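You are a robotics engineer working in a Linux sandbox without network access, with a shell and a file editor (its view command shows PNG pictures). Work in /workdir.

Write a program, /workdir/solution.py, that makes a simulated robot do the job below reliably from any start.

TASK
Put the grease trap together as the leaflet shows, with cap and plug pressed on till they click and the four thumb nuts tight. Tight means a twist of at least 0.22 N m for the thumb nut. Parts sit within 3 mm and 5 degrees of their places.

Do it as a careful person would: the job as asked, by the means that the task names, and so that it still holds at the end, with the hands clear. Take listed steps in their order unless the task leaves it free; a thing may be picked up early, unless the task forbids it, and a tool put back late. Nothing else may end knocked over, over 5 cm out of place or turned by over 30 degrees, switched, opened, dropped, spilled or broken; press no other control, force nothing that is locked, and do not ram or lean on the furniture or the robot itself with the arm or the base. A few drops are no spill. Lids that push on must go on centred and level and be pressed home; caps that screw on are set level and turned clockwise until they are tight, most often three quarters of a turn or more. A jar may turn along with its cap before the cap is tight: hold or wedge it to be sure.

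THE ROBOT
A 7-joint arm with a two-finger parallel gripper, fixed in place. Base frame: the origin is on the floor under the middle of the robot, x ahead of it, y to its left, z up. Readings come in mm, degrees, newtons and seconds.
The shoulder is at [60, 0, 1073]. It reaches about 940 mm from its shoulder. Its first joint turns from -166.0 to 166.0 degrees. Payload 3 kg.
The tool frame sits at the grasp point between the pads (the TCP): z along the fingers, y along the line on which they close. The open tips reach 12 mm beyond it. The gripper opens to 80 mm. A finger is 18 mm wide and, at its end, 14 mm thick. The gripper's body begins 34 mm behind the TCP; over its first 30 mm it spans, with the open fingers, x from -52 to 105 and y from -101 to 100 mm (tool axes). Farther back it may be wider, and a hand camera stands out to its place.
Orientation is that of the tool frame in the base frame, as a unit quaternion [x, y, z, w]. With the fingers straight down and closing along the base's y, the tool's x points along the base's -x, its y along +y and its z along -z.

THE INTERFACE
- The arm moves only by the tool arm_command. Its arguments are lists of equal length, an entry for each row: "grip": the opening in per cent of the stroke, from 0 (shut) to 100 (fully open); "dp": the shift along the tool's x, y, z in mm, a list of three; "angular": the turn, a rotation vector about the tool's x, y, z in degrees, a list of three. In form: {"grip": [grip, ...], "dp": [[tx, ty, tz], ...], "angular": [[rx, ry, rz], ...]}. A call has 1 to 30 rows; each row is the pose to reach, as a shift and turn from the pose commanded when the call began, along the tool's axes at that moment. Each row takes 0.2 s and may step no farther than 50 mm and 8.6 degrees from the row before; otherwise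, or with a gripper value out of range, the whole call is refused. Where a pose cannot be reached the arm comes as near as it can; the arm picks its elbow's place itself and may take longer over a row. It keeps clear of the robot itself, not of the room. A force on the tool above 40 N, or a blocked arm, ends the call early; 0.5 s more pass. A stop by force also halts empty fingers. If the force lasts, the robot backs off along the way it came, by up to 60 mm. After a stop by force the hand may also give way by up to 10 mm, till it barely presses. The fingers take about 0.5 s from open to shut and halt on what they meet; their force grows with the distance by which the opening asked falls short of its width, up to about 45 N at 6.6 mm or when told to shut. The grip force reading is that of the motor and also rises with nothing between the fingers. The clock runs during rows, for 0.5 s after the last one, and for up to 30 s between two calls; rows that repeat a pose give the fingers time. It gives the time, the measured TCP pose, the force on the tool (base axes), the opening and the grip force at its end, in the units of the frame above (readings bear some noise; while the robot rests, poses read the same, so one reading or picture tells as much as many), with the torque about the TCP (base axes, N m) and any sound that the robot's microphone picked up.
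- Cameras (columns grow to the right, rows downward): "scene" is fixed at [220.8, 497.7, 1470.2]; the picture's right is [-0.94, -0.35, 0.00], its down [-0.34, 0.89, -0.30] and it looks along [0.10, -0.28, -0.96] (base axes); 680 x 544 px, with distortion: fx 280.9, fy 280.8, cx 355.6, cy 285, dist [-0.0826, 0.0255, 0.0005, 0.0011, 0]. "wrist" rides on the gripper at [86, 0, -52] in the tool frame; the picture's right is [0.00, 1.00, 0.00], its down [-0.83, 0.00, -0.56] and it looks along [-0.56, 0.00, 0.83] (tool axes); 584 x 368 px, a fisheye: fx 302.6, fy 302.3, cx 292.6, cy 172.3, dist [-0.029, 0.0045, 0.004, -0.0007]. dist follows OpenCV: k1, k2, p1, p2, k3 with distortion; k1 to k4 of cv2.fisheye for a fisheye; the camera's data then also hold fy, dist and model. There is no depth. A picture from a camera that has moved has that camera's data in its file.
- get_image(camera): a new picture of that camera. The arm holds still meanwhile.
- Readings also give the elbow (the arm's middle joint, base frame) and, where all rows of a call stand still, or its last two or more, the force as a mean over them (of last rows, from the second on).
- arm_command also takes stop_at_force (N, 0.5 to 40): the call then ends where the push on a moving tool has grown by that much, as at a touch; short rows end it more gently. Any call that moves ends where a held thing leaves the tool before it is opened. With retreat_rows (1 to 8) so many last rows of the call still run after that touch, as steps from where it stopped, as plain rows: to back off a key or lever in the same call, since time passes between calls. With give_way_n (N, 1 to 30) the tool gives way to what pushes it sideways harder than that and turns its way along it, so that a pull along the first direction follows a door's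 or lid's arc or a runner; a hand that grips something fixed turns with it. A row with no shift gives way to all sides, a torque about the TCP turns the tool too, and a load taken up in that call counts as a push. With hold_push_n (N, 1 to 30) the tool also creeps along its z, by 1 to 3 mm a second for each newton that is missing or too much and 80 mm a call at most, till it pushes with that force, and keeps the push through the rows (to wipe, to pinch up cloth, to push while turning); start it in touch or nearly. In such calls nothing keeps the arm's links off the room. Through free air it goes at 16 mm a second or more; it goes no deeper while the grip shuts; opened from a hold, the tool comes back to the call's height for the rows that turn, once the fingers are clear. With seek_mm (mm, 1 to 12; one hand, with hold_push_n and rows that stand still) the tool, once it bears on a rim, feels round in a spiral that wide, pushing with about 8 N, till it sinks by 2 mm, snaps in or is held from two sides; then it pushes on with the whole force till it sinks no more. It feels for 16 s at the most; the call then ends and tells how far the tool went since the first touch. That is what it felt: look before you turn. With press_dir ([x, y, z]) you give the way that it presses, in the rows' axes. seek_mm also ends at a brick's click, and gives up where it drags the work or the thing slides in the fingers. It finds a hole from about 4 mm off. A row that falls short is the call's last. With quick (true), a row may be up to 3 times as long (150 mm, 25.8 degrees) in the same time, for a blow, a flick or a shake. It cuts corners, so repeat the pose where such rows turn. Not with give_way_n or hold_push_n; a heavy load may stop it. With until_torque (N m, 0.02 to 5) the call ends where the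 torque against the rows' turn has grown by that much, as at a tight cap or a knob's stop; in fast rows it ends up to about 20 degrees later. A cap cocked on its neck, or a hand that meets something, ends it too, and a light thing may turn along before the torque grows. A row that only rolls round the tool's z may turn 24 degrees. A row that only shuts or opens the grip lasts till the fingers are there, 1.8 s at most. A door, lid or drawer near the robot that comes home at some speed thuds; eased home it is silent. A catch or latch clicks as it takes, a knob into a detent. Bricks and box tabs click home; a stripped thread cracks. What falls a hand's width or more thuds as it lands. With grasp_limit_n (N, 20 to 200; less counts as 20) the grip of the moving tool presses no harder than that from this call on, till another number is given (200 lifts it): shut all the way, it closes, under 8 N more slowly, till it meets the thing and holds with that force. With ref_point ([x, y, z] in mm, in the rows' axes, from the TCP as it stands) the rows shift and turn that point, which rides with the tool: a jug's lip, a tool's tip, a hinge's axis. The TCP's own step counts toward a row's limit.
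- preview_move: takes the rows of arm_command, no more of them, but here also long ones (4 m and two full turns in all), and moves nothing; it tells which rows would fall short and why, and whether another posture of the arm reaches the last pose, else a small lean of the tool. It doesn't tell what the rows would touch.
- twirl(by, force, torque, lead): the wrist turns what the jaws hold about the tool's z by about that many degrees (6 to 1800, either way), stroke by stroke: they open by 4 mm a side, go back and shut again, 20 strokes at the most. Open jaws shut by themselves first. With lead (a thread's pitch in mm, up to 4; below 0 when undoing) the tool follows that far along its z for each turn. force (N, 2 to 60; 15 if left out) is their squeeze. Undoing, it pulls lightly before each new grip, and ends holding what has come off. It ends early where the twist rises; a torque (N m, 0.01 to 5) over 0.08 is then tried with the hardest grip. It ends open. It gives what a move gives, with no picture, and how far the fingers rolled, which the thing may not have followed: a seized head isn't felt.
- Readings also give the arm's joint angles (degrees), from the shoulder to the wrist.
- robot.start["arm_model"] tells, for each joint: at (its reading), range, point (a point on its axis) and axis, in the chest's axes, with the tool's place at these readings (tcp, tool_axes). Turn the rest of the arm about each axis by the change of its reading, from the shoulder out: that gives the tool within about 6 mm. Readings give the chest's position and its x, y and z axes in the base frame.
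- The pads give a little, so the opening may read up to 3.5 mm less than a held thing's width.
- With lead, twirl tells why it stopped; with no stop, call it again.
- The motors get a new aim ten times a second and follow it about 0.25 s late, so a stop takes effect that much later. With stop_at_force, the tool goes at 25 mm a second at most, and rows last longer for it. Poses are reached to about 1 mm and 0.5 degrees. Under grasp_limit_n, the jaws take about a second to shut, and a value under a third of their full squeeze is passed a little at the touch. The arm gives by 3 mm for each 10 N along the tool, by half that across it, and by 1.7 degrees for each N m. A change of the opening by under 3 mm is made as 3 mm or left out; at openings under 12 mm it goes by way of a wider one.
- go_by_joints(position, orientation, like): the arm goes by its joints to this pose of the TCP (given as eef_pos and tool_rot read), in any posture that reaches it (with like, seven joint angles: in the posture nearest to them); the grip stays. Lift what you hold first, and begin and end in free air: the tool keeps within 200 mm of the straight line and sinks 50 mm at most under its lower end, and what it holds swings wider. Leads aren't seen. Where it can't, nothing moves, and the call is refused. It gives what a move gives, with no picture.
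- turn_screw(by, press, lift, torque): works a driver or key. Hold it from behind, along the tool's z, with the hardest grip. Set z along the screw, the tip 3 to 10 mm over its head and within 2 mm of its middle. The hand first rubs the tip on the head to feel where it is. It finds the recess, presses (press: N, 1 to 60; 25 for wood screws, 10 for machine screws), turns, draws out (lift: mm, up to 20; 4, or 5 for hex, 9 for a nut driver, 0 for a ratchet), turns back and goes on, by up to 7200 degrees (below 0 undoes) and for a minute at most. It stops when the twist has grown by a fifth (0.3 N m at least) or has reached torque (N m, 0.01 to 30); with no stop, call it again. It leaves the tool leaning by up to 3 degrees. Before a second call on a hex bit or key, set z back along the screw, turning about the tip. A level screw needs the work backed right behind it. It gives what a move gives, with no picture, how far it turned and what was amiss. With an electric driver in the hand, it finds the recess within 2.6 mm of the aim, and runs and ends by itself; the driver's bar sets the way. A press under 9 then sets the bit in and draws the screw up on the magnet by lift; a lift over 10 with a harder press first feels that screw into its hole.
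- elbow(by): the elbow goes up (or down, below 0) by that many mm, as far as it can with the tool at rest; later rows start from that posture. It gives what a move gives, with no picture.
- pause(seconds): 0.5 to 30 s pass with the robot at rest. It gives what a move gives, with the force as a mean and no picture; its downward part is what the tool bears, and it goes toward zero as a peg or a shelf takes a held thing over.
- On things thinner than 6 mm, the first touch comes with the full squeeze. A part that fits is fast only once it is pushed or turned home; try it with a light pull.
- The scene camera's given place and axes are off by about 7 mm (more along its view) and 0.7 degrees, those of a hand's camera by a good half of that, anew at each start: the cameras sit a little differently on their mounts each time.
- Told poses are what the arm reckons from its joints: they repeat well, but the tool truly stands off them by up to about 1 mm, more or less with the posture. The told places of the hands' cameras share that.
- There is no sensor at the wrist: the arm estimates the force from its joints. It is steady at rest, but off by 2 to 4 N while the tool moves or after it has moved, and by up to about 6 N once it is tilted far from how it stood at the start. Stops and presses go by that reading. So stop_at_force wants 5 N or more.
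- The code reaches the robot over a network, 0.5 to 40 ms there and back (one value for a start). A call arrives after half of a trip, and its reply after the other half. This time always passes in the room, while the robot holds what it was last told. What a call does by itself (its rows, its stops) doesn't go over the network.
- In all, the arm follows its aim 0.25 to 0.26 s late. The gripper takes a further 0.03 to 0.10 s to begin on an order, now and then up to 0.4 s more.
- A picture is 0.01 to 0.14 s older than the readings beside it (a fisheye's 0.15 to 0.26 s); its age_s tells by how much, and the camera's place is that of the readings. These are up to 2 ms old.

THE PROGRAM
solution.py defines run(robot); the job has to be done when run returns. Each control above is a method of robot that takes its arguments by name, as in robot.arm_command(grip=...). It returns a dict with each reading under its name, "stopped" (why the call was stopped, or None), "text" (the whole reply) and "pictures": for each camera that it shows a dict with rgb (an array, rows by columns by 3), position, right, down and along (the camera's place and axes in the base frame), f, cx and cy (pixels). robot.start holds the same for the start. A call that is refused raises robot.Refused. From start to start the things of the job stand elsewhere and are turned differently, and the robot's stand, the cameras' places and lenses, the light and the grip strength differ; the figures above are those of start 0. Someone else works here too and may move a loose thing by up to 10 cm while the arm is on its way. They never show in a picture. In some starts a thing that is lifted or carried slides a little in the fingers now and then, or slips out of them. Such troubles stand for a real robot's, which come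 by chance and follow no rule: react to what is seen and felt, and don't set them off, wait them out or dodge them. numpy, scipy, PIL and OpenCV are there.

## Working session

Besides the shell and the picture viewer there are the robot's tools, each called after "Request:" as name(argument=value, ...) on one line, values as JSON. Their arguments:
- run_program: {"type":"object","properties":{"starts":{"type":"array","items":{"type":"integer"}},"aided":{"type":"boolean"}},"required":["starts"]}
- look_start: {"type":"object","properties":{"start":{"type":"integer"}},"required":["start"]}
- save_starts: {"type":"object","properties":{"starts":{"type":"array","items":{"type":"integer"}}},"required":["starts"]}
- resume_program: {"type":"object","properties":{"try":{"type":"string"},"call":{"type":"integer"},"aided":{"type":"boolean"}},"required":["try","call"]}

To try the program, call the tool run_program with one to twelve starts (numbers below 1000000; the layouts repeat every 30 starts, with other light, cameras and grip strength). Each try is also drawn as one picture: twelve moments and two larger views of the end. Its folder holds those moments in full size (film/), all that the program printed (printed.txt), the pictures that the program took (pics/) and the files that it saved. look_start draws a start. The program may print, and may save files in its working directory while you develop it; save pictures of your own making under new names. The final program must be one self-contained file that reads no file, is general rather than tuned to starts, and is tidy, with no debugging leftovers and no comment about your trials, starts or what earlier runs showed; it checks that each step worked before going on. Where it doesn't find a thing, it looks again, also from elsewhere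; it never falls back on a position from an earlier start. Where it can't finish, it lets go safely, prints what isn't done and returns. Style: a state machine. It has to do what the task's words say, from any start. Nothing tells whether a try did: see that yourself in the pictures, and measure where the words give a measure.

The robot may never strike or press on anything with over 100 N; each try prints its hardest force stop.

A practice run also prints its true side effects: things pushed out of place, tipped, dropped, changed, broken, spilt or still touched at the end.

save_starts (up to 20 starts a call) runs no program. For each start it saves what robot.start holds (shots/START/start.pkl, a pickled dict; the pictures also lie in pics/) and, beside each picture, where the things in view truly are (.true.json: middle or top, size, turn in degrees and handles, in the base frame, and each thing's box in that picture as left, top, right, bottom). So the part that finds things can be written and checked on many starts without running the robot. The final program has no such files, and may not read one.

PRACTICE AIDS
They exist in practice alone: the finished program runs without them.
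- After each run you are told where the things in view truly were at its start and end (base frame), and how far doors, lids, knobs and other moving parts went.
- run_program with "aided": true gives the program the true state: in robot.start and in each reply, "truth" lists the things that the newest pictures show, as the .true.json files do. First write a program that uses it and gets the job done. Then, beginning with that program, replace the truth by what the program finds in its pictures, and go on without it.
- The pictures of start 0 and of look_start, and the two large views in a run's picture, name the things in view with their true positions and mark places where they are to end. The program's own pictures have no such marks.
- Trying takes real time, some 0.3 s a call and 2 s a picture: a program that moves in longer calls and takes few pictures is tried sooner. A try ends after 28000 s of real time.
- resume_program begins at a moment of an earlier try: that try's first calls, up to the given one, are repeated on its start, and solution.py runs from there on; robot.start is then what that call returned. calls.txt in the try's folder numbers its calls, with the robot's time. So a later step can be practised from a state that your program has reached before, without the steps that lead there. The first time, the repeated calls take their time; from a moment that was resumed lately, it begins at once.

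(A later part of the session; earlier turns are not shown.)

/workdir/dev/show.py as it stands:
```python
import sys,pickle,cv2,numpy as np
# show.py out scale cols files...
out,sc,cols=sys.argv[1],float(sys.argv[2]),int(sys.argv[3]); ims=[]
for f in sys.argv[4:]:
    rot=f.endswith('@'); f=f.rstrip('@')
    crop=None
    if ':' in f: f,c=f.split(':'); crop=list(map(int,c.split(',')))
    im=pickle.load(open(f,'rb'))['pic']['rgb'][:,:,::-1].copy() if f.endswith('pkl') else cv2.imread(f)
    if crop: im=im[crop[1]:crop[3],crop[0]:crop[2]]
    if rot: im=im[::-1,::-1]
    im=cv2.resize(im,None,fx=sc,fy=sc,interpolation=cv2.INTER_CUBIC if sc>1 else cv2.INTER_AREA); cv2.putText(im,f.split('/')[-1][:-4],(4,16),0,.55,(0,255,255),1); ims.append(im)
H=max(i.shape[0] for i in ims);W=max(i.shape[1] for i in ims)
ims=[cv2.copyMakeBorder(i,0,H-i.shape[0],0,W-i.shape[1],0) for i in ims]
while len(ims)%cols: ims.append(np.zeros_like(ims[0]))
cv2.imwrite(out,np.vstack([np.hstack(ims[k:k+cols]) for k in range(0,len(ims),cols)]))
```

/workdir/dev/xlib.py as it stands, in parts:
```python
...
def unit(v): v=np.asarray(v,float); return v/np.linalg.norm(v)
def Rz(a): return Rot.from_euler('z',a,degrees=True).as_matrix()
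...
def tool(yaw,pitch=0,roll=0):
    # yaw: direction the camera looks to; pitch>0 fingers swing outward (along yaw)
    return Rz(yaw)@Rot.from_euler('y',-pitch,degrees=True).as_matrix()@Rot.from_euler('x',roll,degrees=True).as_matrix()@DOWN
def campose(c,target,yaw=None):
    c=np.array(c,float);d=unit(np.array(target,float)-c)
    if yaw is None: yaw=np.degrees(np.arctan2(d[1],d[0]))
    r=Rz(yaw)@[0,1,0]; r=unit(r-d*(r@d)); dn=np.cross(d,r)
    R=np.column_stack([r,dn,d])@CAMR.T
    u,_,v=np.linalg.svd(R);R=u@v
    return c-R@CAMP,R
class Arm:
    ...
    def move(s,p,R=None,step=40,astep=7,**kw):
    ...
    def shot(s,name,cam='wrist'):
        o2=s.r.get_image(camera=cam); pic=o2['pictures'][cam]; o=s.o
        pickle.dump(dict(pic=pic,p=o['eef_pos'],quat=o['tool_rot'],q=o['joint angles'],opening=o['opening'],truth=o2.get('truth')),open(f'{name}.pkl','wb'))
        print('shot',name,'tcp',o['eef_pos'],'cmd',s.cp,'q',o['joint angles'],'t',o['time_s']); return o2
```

View /workdir/tmp/a.png

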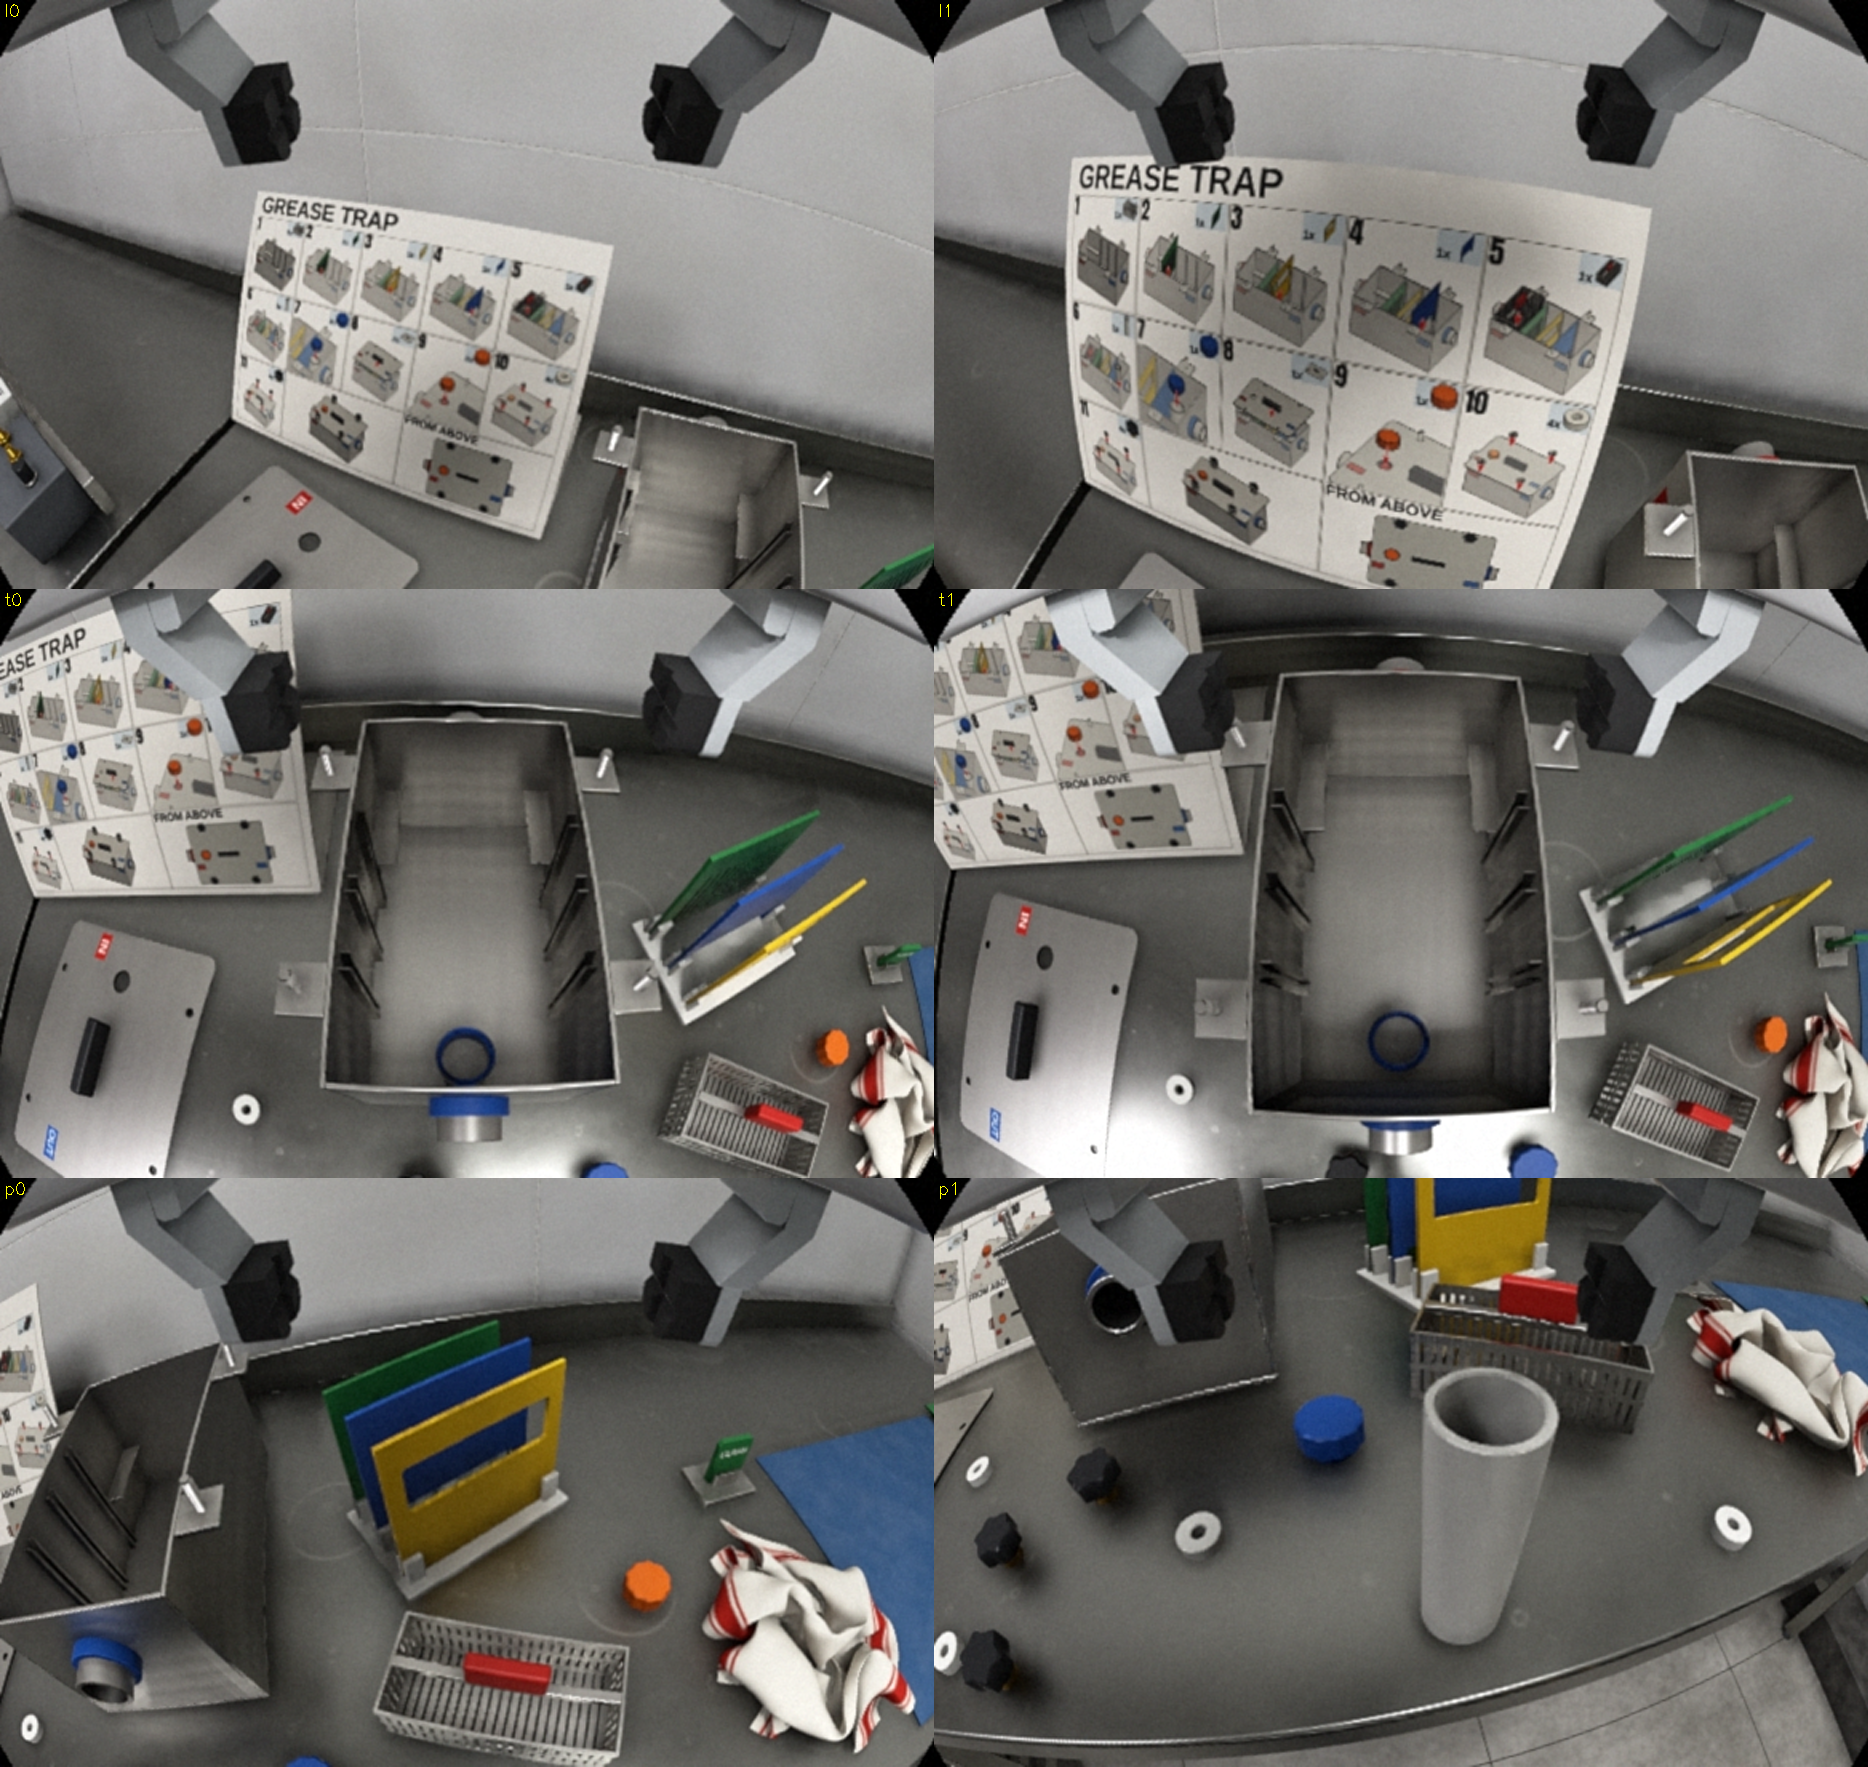

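```bash
cd /workdir; cat >> dev/xlib.py <<'EOF'
SH=np.array([60,0,1073.])
def wristdist(p,R):
    z=R[:,2]; f=p-207*z-SH; h=f@z; r=np.linalg.norm(f-h*z)
    return np.hypot(h,r-88)
class Cam:
    def __init__(s,pic):
        s.c=np.array(pic['position'],float); R=np.column_stack([pic['right'],pic['down'],pic['along']]); u,_,v=np.linalg.svd(R); s.R=u@v
        s.f=np.array([pic['f'],pic['fy']]); s.pp=np.array([pic['cx'],pic['cy']]); s.k=np.array(pic['dist']); s.rgb=pic['rgb']
    def proj(s,P):
        X=(np.asarray(P,float)-s.c)@s.R; r=np.hypot(X[...,0],X[...,1])+1e-9; t=np.arctan2(r,X[...,2]); t2=t*t
        d=t*(1+t2*(s.k[0]+t2*(s.k[1]+t2*(s.k[2]+t2*s.k[3]))))
        return X[...,:2]*(d/r)[...,None]*s.f+s.pp
    def ray(s,uv):
        x=(np.asarray(uv,float)-s.pp)/s.f; d=np.linalg.norm(x,axis=-1)+1e-12; t=d.copy()
        for _ in range(8):
            t2=t*t; t=d/(1+t2*(s.k[0]+t2*(s.k[1]+t2*(s.k[2]+t2*s.k[3]))))
        return np.concatenate([x*(np.sin(t)/d)[...,None],np.cos(t)[...,None]],-1)@s.R.T
    def plane(s,uv,z):
        r=s.ray(uv); return s.c+r*((z-s.c[2])/r[...,2])[...,None]
def tri(cams,uvs):
    A=np.zeros((3,3));b=np.zeros(3)
    for c,uv in zip(cams,uvs):
        r=c.ray(uv);M=np.eye(3)-np.outer(r,r);A+=M;b+=M@c.c
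    return np.linalg.solve(A,b)
EOF
python3 - <<'EOF'
import sys; sys.path.insert(0,'dev')
from xlib import *
import json
L=lambda n:Cam(pickle.load(open(f'runs/005_start0/{n}.pkl','rb'))['pic'])
a,b=L('l0'),L('l1')
u=lambda x,y:(583.5-x/1.6,367.5-y/1.6)
print(tri([a,b],[u(258,192),u(1072-934,158)]),tri([a,b],[u(613,246),u(1652-934,208)]),a.plane(np.array(u(233,420)),745),a.plane(np.array(u(542,538)),745))
for n in ['t1','l1']:
    d=pickle.load(open(f'runs/005_start0/{n}.pkl','rb'));print(wristdist(np.array(d['p']),Rot.from_quat(d['quat']).as_matrix()))
for i in range(30):
    d={}
    for c in ['scene','wrist']:
        for t in json.load(open(f'shots/{i}/pics/000_{c}.true.json'))['things']: d[t['name']]=t
    out=[]
    for name,z,lift,ss in [('screen plate',875,35,(0,30,55)),('scum plate',875,35,(0,30)),('trap lid',762,20,(0,20))]:
        t=d[name];c=np.array(t['centre'][:2]+[z]);e=Rz(t['yaw'])@[1,0,0]
        yaw=t['yaw']
        if e@(c-SH)<0: e=-e;yaw+=180
        o=[]
        for s in ss:
            ok=[th for th in range(0,70) if max(wristdist(c-e*s+[0,0,l],tool(yaw,th)) for l in (0,lift))<714]
            o.append(ok[0] if ok else None)
        out.append((name[:6],o))
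    print(i,out)
EOF
```

```text
[ 245.55 1089.39 1008.15] [ 551.94  799.67 1010.56] [144.44 979.07 745.  ] [457.23 695.13 745.  ]
719.0586180693133
717.7063384483207
0 [('screen', [0, 0, 0]), ('scum p', [0, 0]), ('trap l', [0, 0])]
1 [('screen', [25, 16, 10]), ('scum p', [0, 0]), ('trap l', [9, 3])]
2 [('screen', [24, 16, 9]), ('scum p', [0, 0]), ('trap l', [31, 22])]
3 [('screen', [0, 0, 0]), ('scum p', [0, 0]), ('trap l', [0, 0])]
4 [('screen', [1, 0, 0]), ('scum p', [0, 0]), ('trap l', [2, 0])]
5 [('screen', [31, 20, 12]), ('scum p', [12, 4]), ('trap l', [0, 0])]
6 [('screen', [0, 0, 0]), ('scum p', [0, 0]), ('trap l', [0, 0])]
7 [('screen', [26, 18, 12]), ('scum p', [0, 0]), ('trap l', [0, 0])]
8 [('screen', [0, 0, 0]), ('scum p', [0, 0]), ('trap l', [0, 0])]
9 [('screen', [0, 0, 0]), ('scum p', [0, 0]), ('trap l', [0, 0])]
10 [('screen', [45, 30, 21]), ('scum p', [26, 16]), ('trap l', [0, 0])]
11 [('screen', [None, None, None]), ('scum p', [0, 0]), ('trap l', [0, 0])]
12 [('screen', [None, None, None]), ('scum p', [32, 21]), ('trap l', [0, 0])]
13 [('screen', [0, 0, 0]), ('scum p', [0, 0]), ('trap l', [None, None])]
14 [('screen', [0, 0, 0]), ('scum p', [0, 0]), ('trap l', [0, 0])]
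15 [('screen', [15, 6, 0]), ('scum p', [3, 0]), ('trap l', [0, 0])]
16 [('screen', [None, None, None]), ('scum p', [0, 0]), ('trap l', [0, 0])]
17 [('screen', [0, 0, 0]), ('scum p', [0, 0]), ('trap l', [0, 0])]
18 [('screen', [None, None, None]), ('scum p', [21, 12]), ('trap l', [0, 0])]
19 [('screen', [0, 0, 0]), ('scum p', [0, 0]), ('trap l', [21, 14])]
20 [('screen', [None, None, None]), ('scum p', [0, 0]), ('trap l', [15, 8])]
21 [('screen', [0, 0, 0]), ('scum p', [0, 0]), ('trap l', [0, 0])]
22 [('screen', [0, 0, 0]), ('scum p', [0, 0]), ('trap l', [0, 0])]
23 [('screen', [0, 0, 0]), ('scum p', [0, 0]), ('trap l', [0, 0])]
24 [('screen', [0, 0, 0]), ('scum p', [0, 0]), ('trap l', [0, 0])]
25 [('screen', [16, 7, 0]), ('scum p', [5, 0]), ('trap l', [0, 0])]
26 [('screen', [0, 0, 0]), ('scum p', [0, 0]), ('trap l', [0, 0])]
27 [('screen', [13, 5, 0]), ('scum p', [0, 0]), ('trap l', [21, 13])]
28 [('screen', [None, None, None]), ('scum p', [3, 0]), ('trap l', [None, None])]
29 [('screen', [0, 0, 0]), ('scum p', [0, 0]), ('trap l', [0, 0])]
```

```bash
cd /workdir; python3 - <<'EOF'
import sys; sys.path.insert(0,'dev')
from xlib import *
import json
p=pickle.load(open('shots/9/start.pkl','rb'))['pictures']['scene']
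K=np.array([[p['f'],0,p['cx']],[0,p['fy'],p['cy']],[0,0,1]])
R=np.column_stack([p['right'],p['down'],p['along']])
for uv in [(421,155),(502,187)]:
    x=cv2.undistortPoints(np.array([[uv]],float),K,p['dist'])[0,0]; r=R@[*x,1]; print(p['position']+r*(1009-p['position'][2])/r[2])
for i in [11,12,16,18,20,28,13,10,5,1,2,7]:
    d={}
    for c in ['scene','wrist']:
        for t in json.load(open(f'shots/{i}/pics/000_{c}.true.json'))['things']: d[t['name']]=t
    out=[]
    for name,z,lift,ss in [('screen plate',877,30,((0,0),(0,20),(30,20),(30,30),(45,35))),('scum plate',877,30,((0,0),(30,20))),('trap lid',762,15,((0,0),(0,20),(15,20)))]:
        t=d[name];c=np.array(t['centre'][:2]+[z]);e=Rz(t['yaw'])@[1,0,0]
        yaw=t['yaw']
        if e@(c-SH)<0: e=-e;yaw+=180
        o=[]
        for s,thm in ss:
            ok=[r for r in range(0,40) if min(max(wristdist(c-e*s+[0,0,l],tool(yaw,0,sg*r)@Rot.from_euler('y',-th,degrees=True).as_matrix()) for l in (0,lift)) for th in range(0,thm+1,5) for sg in (1,-1))<717]
            o.append(ok[0] if ok else None)
        out.append((name[:6],o))
    print(i,out)
print(tool(0,20)[:,2],(tool(0,0,0)@Rot.from_euler('y',-20,degrees=True).as_matrix())[:,2])
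EOF
```

```text
[ 373.43  780.18 1009.  ]
[ 662.5   520.12 1009.  ]
11 [('screen', [1, 1, 1, 1, 1]), ('scum p', [0, 0]), ('trap l', [0, 0, 0])]
12 [('screen', [28, 18, 13, 10, 6]), ('scum p', [14, 0]), ('trap l', [0, 0, 0])]
16 [('screen', [7, 6, 6, 6, 5]), ('scum p', [0, 0]), ('trap l', [0, 0, 0])]
18 [('screen', [18, 12, 9, 7, 5]), ('scum p', [7, 0]), ('trap l', [0, 0, 0])]
20 [('screen', [10, 6, 4, 3, 3]), ('scum p', [0, 0]), ('trap l', [20, 0, 0])]
28 [('screen', [11, 8, 6, 6, 6]), ('scum p', [0, 0]), ('trap l', [16, 16, 15])]
13 [('screen', [0, 0, 0, 0, 0]), ('scum p', [0, 0]), ('trap l', [7, 2, 1])]
10 [('screen', [None, 19, 7, 0, 0]), ('scum p', [29, 0]), ('trap l', [0, 0, 0])]
5 [('screen', [20, 5, 0, 0, 0]), ('scum p', [8, 0]), ('trap l', [0, 0, 0])]
1 [('screen', [7, 1, 0, 0, 0]), ('scum p', [0, 0]), ('trap l', [9, 0, 0])]
2 [('screen', [4, 0, 0, 0, 0]), ('scum p', [0, 0]), ('trap l', [None, 9, 2])]
7 [('screen', [3, 0, 0, 0, 0]), ('scum p', [0, 0]), ('trap l', [0, 0, 0])]
[ 0.34  0.   -0.94] [ 0.34  0.   -0.94]
```

```bash
cd /workdir; cat >> dev/xlib.py <<'EOF'
def T(o,name,k=0):
    t=[t for t in o['truth'] if t['name']==name][k]; return np.array(t['centre']),t['yaw']
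def look(a,name,c,target,yaw=None):
    p,R=campose(c,target,yaw)
    if wristdist(p,R)>715: print('skip',name,wristdist(p,R)); return
    a.move(p,R); a.move(p,R); o=a.shot(name)
    if np.linalg.norm(a.p-p)>3: print('OFF',a.o['text']); a.cp,a.cR=a.p.copy(),a.R.copy()
    return o
EOF
cat > dev/x2.py <<'EOF'
def run(robot):
    a=Arm(robot)
    a.move([345,440,1150])
    e=unit([1,-0.95,0]); n=np.array([-0.69,-0.72,0]); top=np.array([518,650,1009.])
    for i,(s,d,dist) in enumerate([(-110,80,190),(0,80,190),(110,80,190),(-110,160,220),(0,160,220),(110,160,220),(0,250,290)]):
        t=top+e*s+(n*0.47+[0,0,-0.88])*d
        look(a,f'l{i}',t+dist*(n*0.68+[0,0,0.73]),t)
    c,yaw=T(robot.start,'grease trap'); Q=Rz(yaw); c[2]=0
    a.move(a.cp+[0,0,50])
    for i,(cp,tg,y) in enumerate([((0,-100,1100),(0,0,860),90),((-60,-100,1050),(-40,40,840),90),((70,-100,1050),(50,40,840),90),((170,0,1050),(20,0,840),180),((-170,0,1050),(0,0,840),0),((0,0,1080),(0,10,840),90),((0,-220,980),(0,0,840),90),((80,-30,1010),(90,10,760),90),((-90,-50,1010),(-90,30,800),90)]):
        look(a,f't{i}',c+Q@cp,c+Q@tg,yaw+y)
        a.move(a.cp+[0,0,50])
    p=a.cp.copy()
    for k in range(3):
        err=p-a.p; o=a.move(a.cp+err); print('corr',err,p-a.p,Rot.from_matrix(a.R.T@a.cR).as_rotvec(degrees=True),o['time_s'])
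EOF
cat dev/xlib.py dev/x2.py > solution.py
```

```text
(no output)
```

Request:
run_program(starts=[9], aided=true)

```text
start 9: the program ran to its end; ended at 57 s after 63 calls; force stops 0; side effects: none; picture: runs/006_start9/film.png
truly, at the start (base frame, mm): grease trap middle [462.0, 303.0, 828.0], turned -47.0 degrees; screen plate middle [837.0, 129.0, 817.0], turned -52.0 degrees; weir plate middle [777.0, 82.0, 817.0], turned -52.0 degrees; scum plate middle [807.0, 105.0, 817.0], turned -52.0 degrees; strainer basket middle [659.0, 36.0, 779.0], turned 69.0 degrees; dip pipe middle [484.0, 2.0, 799.0], turned 18.0 degrees; trap lid middle [175.0, 520.0, 756.0], turned 18.0 degrees; nylon washer middle [528.0, 77.0, 744.0], turned -59.0 degrees; nylon washer middle [402.0, 29.0, 744.0], turned 163.0 degrees; nylon washer middle [760.0, 320.0, 744.0], turned -89.0 degrees; nylon washer middle [554.0, -79.0, 744.0], turned 20.0 degrees; pipe cap middle [609.0, -113.0, 753.0], turned 102.0 degrees; sampling plug middle [708.0, -98.0, 752.0], turned 131.0 degrees; thumb nut middle [269.0, 260.0, 753.0], turned -157.0 degrees; thumb nut middle [312.0, 209.0, 753.0], turned 147.0 degrees; thumb nut middle [394.0, 125.0, 753.0], turned 9.0 degrees
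truly, at the end (base frame, mm): grease trap middle [462.0, 303.0, 828.0], turned -47.0 degrees; screen plate middle [837.0, 129.0, 817.0], turned -52.0 degrees; weir plate middle [777.0, 82.0, 817.0], turned -52.0 degrees; scum plate middle [807.0, 105.0, 817.0], turned -52.0 degrees; strainer basket middle [659.0, 36.0, 779.0], turned 69.0 degrees; dip pipe middle [484.0, 2.0, 799.0], turned 18.0 degrees; trap lid middle [175.0, 520.0, 756.0], turned 18.0 degrees; nylon washer middle [528.0, 77.0, 744.0], turned -59.0 degrees; nylon washer middle [402.0, 29.0, 744.0], turned 163.0 degrees; nylon washer middle [760.0, 320.0, 744.0], turned -89.0 degrees; nylon washer middle [554.0, -79.0, 744.0], turned 20.0 degrees; pipe cap middle [609.0, -113.0, 753.0], turned 102.0 degrees; sampling plug middle [708.0, -98.0, 752.0], turned 131.0 degrees; thumb nut middle [269.0, 260.0, 753.0], turned -157.0 degrees; thumb nut middle [312.0, 209.0, 753.0], turned 147.0 degrees; thumb nut middle [394.0, 125.0, 753.0], turned 9.0 degrees
shot l0 tcp [387.2, 672.4, 1038.6] cmd [ 387.41  672.72 1038.89] q [59.0, 33.6, 7.6, 77.6, -8.3, 61.0, 22.5] t 3.6
shot l1 tcp [467.1, 596.9, 1038.7] cmd [ 467.16  596.95 1038.89] q [52.1, 28.0, 4.9, 86.5, -4.8, 57.0, 12.4] t 5.5
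shot l2 tcp [546.9, 520.9, 1039.1] cmd [ 546.91  521.19 1038.89] q [43.9, 26.0, 3.7, 89.6, -2.2, 55.6, 2.0] t 7.3
shot l3 tcp [347.3, 631.0, 990.5] cmd [347.39 630.96 990.39] q [59.1, 25.5, 8.1, 97.7, -8.6, 48.9, 25.1] t 9.8
shot l4 tcp [426.7, 554.9, 990.6] cmd [427.14 555.19 990.39] q [50.6, 20.6, 6.8, 105.4, -5.7, 45.6, 14.3] t 11.7
shot l5 tcp [507.1, 479.2, 990.2] cmd [506.89 479.43 990.39] q [42.2, 18.9, 5.1, 108.0, -2.6, 44.4, 2.5] t 13.6
shot l6 tcp [365.2, 490.1, 962.3] cmd [365.11 490.47 962.29] q [49.3, 9.4, 9.1, 126.4, -5.8, 35.7, 16.4] t 15.7
shot t0 tcp [442.9, 285.2, 1031.8] cmd [ 442.85  285.14 1031.79] q [36.6, -3.0, 0.6, 126.1, -1.3, 68.4, -5.4] t 19.2
shot t1 tcp [415.5, 331.5, 997.5] cmd [415.31 331.63 997.47] q [38.6, -4.7, 5.3, 135.6, -4.1, 49.9, 6.0] t 22.0
shot t2 tcp [494.3, 247.1, 997.1] cmd [494.12 247.11 997.47] q [38.0, -2.2, -9.2, 132.5, 3.8, 51.0, -19.2] t 25.2
shot t3 tcp [518.9, 242.3, 999.8] cmd [ 518.48  242.44 1000.02] q [37.3, 0.3, -9.9, 129.3, 1.7, 51.0, -106.7] t 30.0
shot t4 tcp [407.7, 361.8, 1005.6] cmd [ 407.47  361.48 1005.36] q [35.4, -3.1, 11.9, 132.4, -5.1, 50.9, 97.5] t 37.9
shot t5 tcp [495.6, 334.8, 990.6] cmd [495.4  334.14 990.48] q [33.9, 24.8, 5.3, 94.1, -4.0, 93.0, -2.8] t 42.9
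shot t6 tcp [374.4, 220.8, 966.3] cmd [373.92 220.86 966.31] q [37.3, -25.5, -1.0, 171.3, 11.7, 11.2, -17.8] t 46.8
shot t7 tcp [538.4, 259.2, 926.1] cmd [537.88 259.45 926.49] q [27.5, 23.1, 3.6, 106.5, -8.6, 75.0, -6.9] t 50.5
shot t8 tcp [416.5, 383.8, 938.9] cmd [416.47 383.6  939.55] q [35.3, 12.8, 11.9, 120.7, -2.1, 60.0, 5.4] t 53.8
corr [ 0.17 -0.2   0.15] [-0.03 -0.2   0.35] [-0.1  0.1  0.1] 55.4
corr [-0.03 -0.2   0.35] [-0.03 -0.2   0.35] [-0.1  0.1  0.1] 56.1
corr [-0.03 -0.2   0.35] [-0.23  0.7  -0.75] [-0.1  0.1  0.1] 56.9
```

```bash
cd /workdir; R=runs/006_start9; python3 dev/show.py tmp/a.png 2.3 2 $R/l0.pkl:80,0,500,290@ $R/l2.pkl:80,0,500,290@ $R/l3.pkl:80,0,500,290@ $R/l5.pkl:80,0,500,290@; python3 dev/show.py tmp/b.png 1.6 2 $R/t{0,1,2,6,7,8}.pkl@
```

```text
(no output)
```

View /workdir/tmp/a.png

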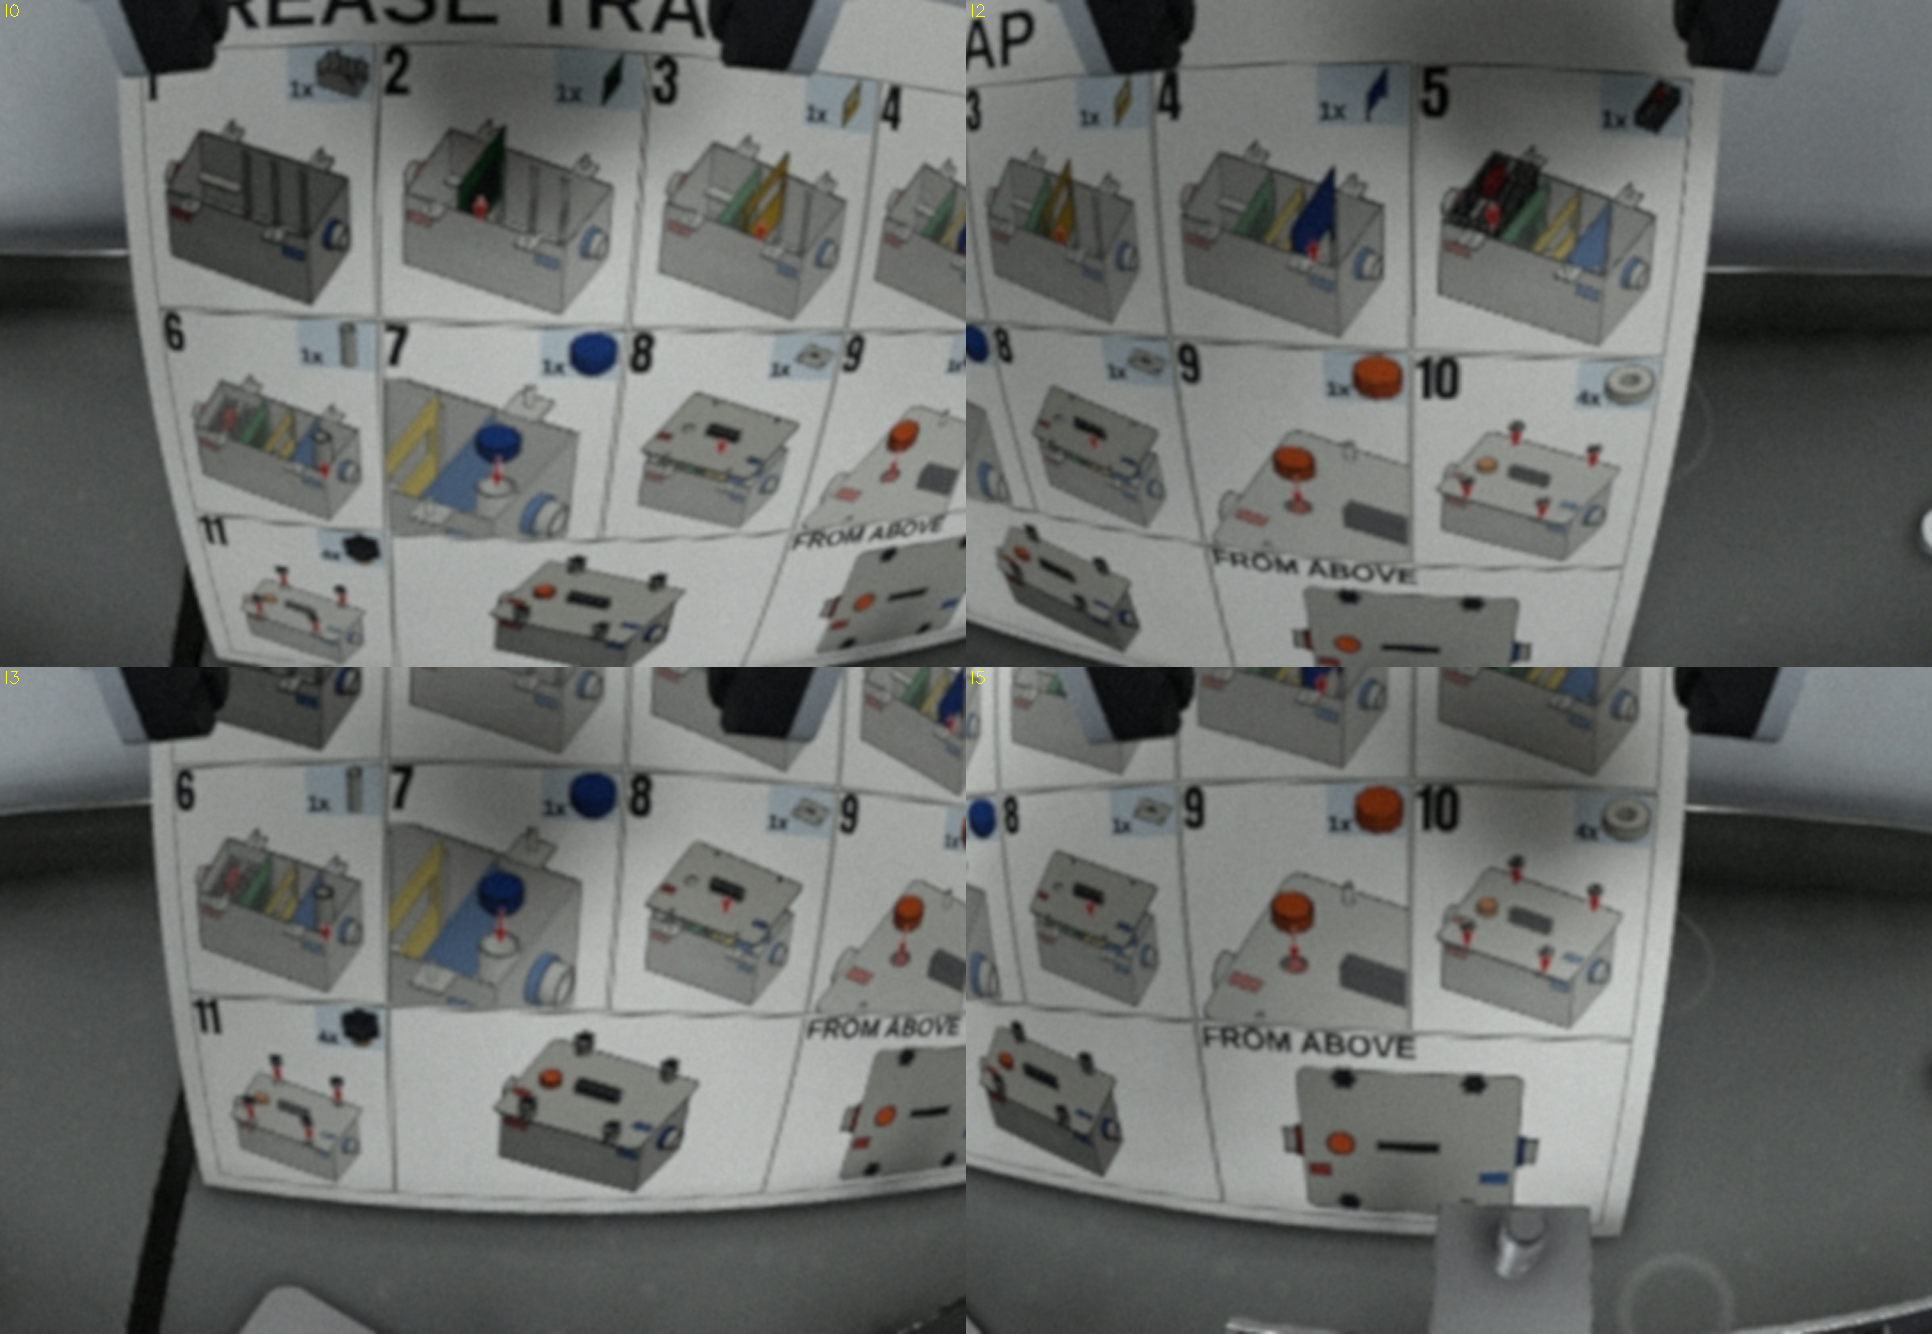

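View /workdir/tmp/b.png

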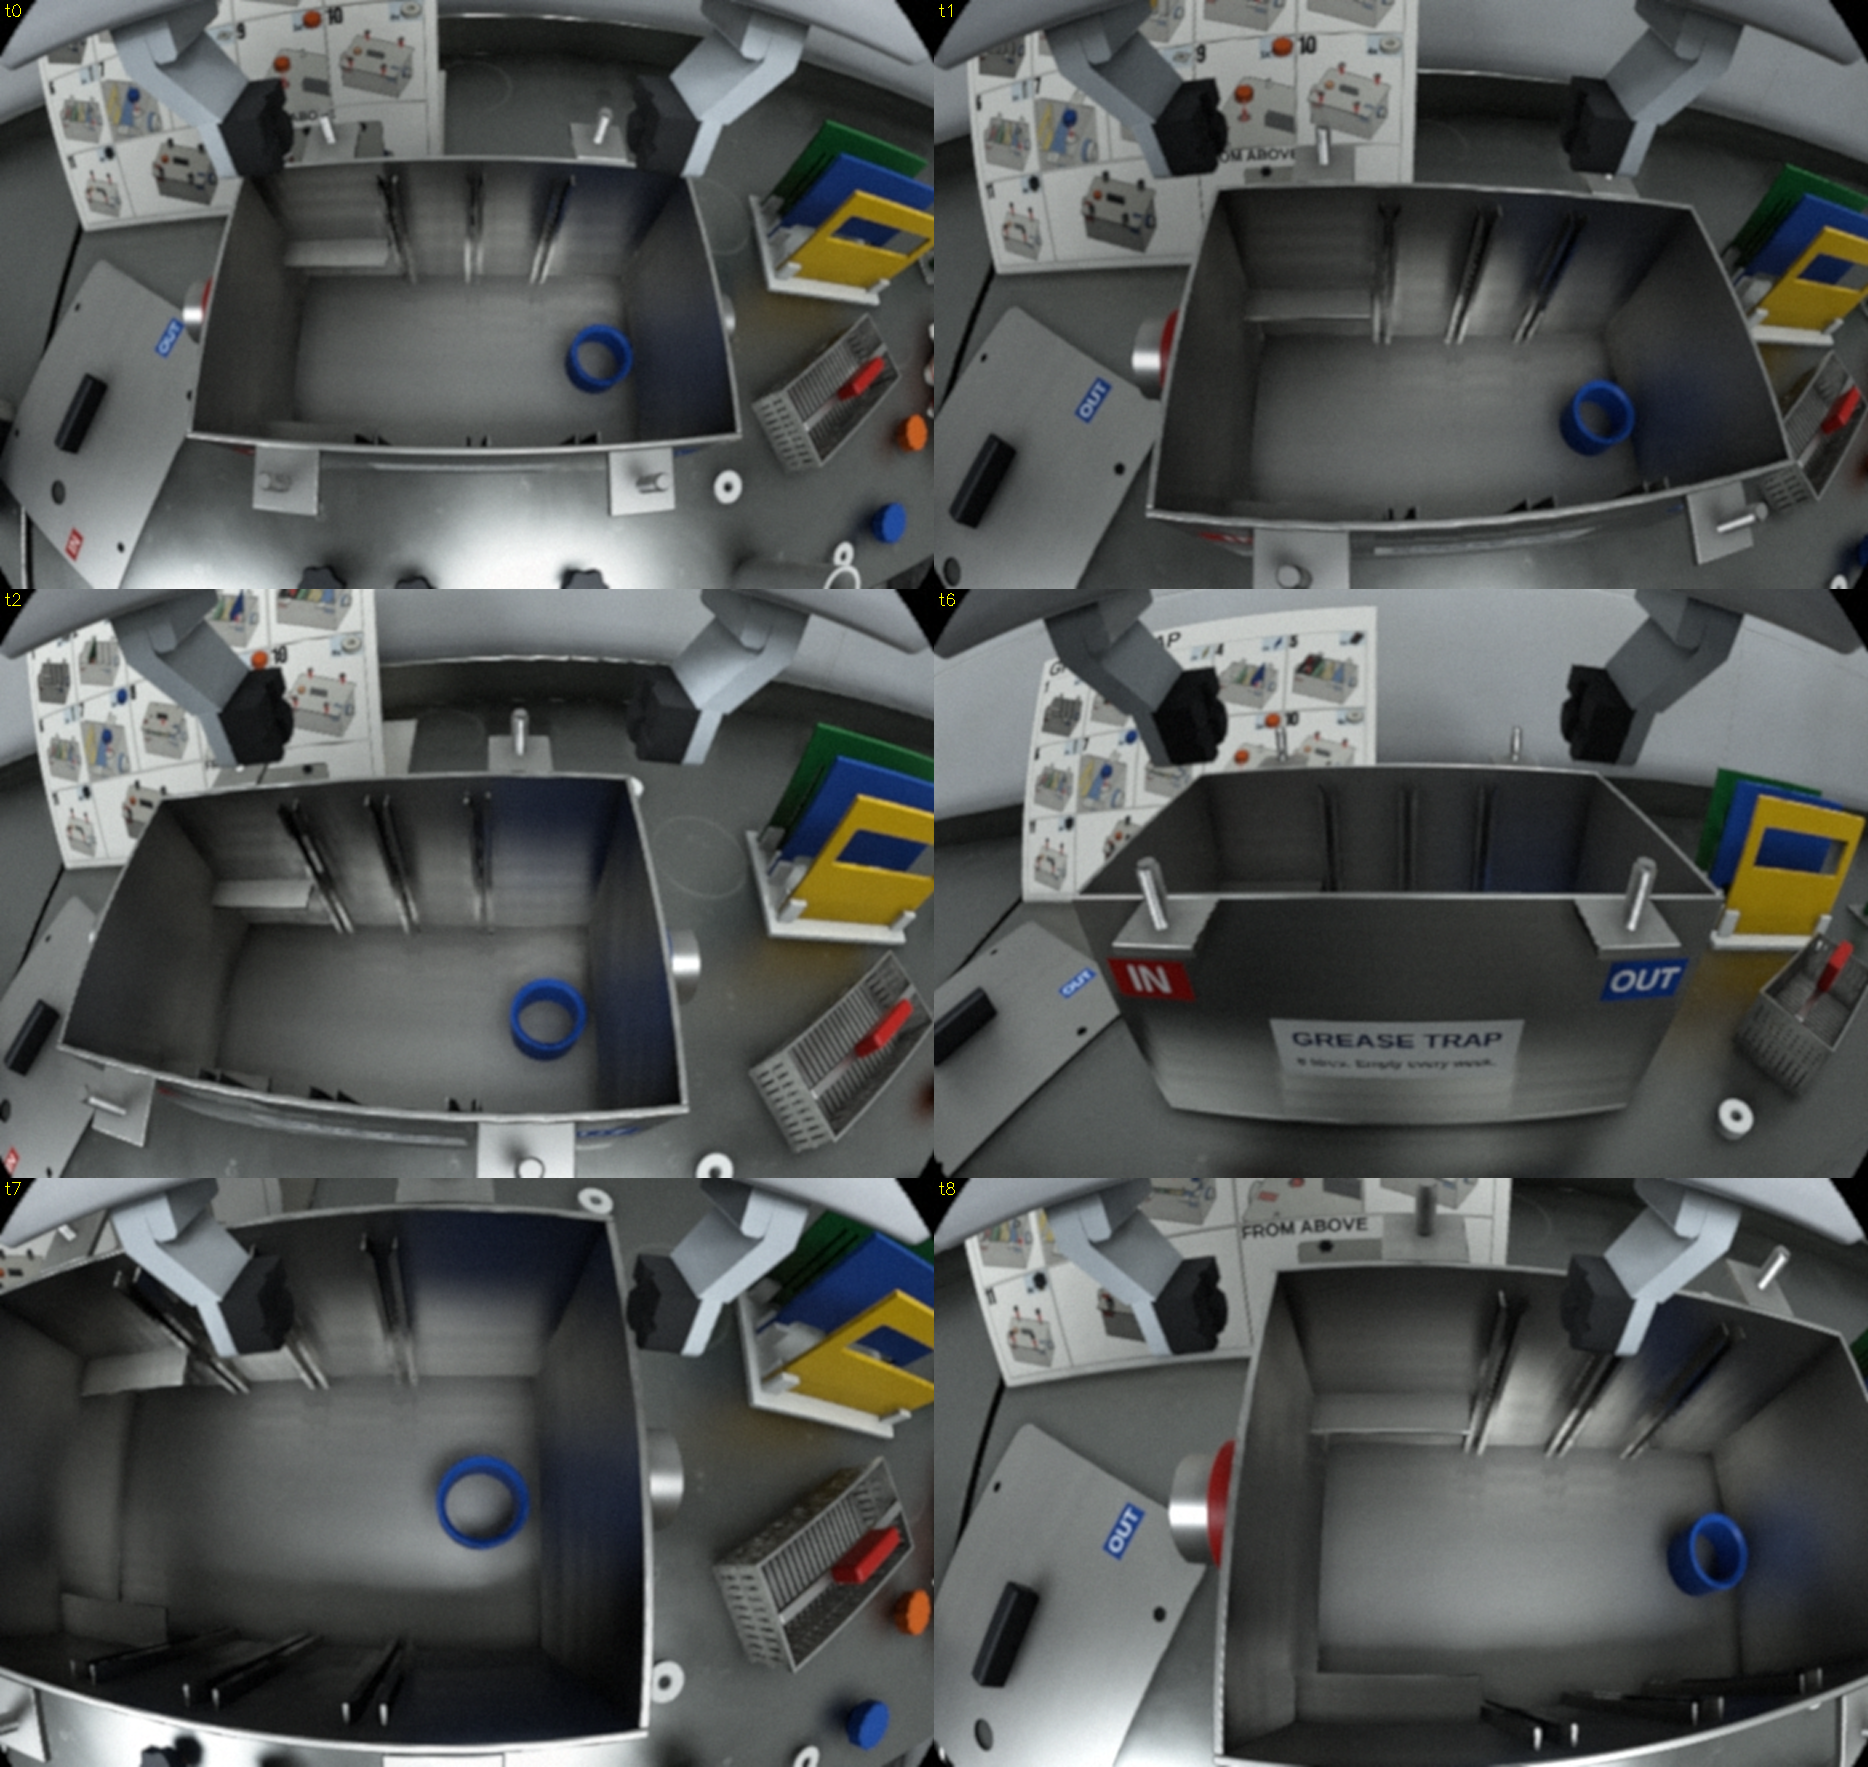

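```bash
cd /workdir; cat > dev/g1.py <<'EOF'
import sys; sys.path.insert(0,'dev')
from xlib import *
from scipy.optimize import least_squares
from scipy.ndimage import map_coordinates
names=[f't{i}' for i in range(9)]
cams=[Cam(pickle.load(open(f'runs/006_start9/{n}.pkl','rb'))['pic']) for n in names]
gray=[cv2.GaussianBlur(c.rgb.astype(np.float32).mean(2),(0,0),0.7) for c in cams]
def proj(c,P,m):
    c2=Cam.__new__(Cam); c2.__dict__.update(c.__dict__); c2.c=c.c+c.R@m[:3]; c2.R=c.R@Rot.from_rotvec(m[3:6],degrees=True).as_matrix(); return c2.proj(P)
def model(x):
    L,W,H=x[3:6]; t=np.linspace(-.95,.95,40); o=np.ones(40)
    P=np.vstack([np.c_[t*L,o*W*s,o*H] for s in (1,-1)]+[np.c_[o*L*s,t*W,o*H] for s in (1,-1)])
    D=np.repeat([[1,0,0],[0,1,0]],80,0); Q=Rz(x[2])
    return P@Q.T+[x[0],x[1],0],D@Q.T
x=np.array([462,303,-47,131,79,890,0,0,0,0,0,0.])
for it,rng in enumerate([14,10,6,4,3,2]):
    obs=[]
    P,D=model(x)
    for c,g in zip(cams,gray):
        uv=proj(c,P,x[6:]); t=proj(c,P+D,x[6:])-uv; n=np.c_[-t[:,1],t[:,0]]/np.linalg.norm(t,axis=1)[:,None]
        s=np.arange(-rng,rng+.01,.1); f=lambda d:map_coordinates(g,(uv[:,None]+n[:,None]*(s+d)[None,:,None])[...,::-1].transpose(2,0,1),order=3,mode='nearest')
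        v=f(0); r=np.minimum(v-f(-2.5),v-f(2.5)); k=r.argmax(1); ok=(r.max(1)>8)&(uv[:,0]>10)&(uv[:,0]<574)&(uv[:,1]>5)&(uv[:,1]<330)&(k>0)&(k<len(s)-1)
        ok&=~((uv[:,1]>250)&(abs(abs(uv[:,0]-292)-160)<60))
        obs.append((ok,uv+n*s[k][:,None],n))
    def res(x):
        P,_=model(x); return np.concatenate([((proj(c,P,x[6:])-u)*n).sum(1)[ok] for c,(ok,u,n) in zip(cams,obs)])
    r=least_squares(lambda x:np.r_[res(x),x[6:9]/20,x[9:]/2],x,loss='cauchy',f_scale=max(.5,rng/4)); x=r.x; e=res(x); print(x,len(e),np.median(abs(e)))
pickle.dump(x,open('tmp/x9.pkl','wb'))
def ortho(c,o,u,v,nu,nv,sc):
    Q=Rz(x[2]); U,V=np.meshgrid(np.arange(nu*sc)/sc,np.arange(nv*sc)/sc)
    P=(np.array(o)+U[...,None]*u+V[...,None]*v)@Q.T+[x[0],x[1],0]; uv=proj(c,P,x[6:]).astype(np.float32)
    im=cv2.remap(c.rgb[:,:,::-1],uv[...,0],uv[...,1],cv2.INTER_CUBIC); im=(255*(im/255.)**0.6).astype(np.uint8)
    for k in range(0,nu,10): cv2.line(im,(k*sc,0),(k*sc,8),(0,255,255)); k%20 or cv2.putText(im,str(int(np.dot(o,u)+k)*int(np.sum(u))),(k*sc-8,20),0,.35,(0,255,255))
    for k in range(0,nv,10): cv2.line(im,(0,k*sc),(8,k*sc),(0,255,255)); cv2.putText(im,str(int(np.dot(o,v)+k)*int(np.sum(v))),(10,k*sc+4),0,.35,(0,255,255))
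    return im
if __name__=='__main__':
    a=[ortho(cams[i],[-140,120,890],[1,0,0],[0,-1,0],280,240,3) for i in (0,5)]
    b=[ortho(cams[i],[-140,y,920],[1,0,0],[0,0,-1],280,190,3) for i,y in ((1,71),(2,71))]
    cv2.imwrite('tmp/a.png',np.vstack([np.hstack(a),np.hstack(b)]))
EOF
python3 dev/g1.py
```

```text
[462.22 302.29 -47.01 134.45  79.6  891.1   -1.05   0.38  -0.89   0.45  -0.04  -0.06] 997 0.32541056895762965
[462.23 302.3  -47.01 134.47  79.62 891.19  -1.     0.43  -1.03   0.45  -0.04  -0.07] 975 0.31885287863470474
[462.2  302.26 -47.02 134.44  79.56 891.1   -1.     0.29  -0.92   0.42  -0.04  -0.05] 971 0.2999745664961406
[462.2  302.25 -47.03 134.42  79.55 891.01  -1.03   0.16  -0.85   0.39  -0.03  -0.04] 964 0.29467474612899003
[462.19 302.23 -47.03 134.43  79.54 890.98  -1.07   0.11  -0.85   0.39  -0.02  -0.02] 943 0.2970260729940127
[462.18 302.2  -47.04 134.43  79.53 890.97  -1.1    0.07  -0.87   0.37  -0.02  -0.01] 926 0.2851463242144482
```

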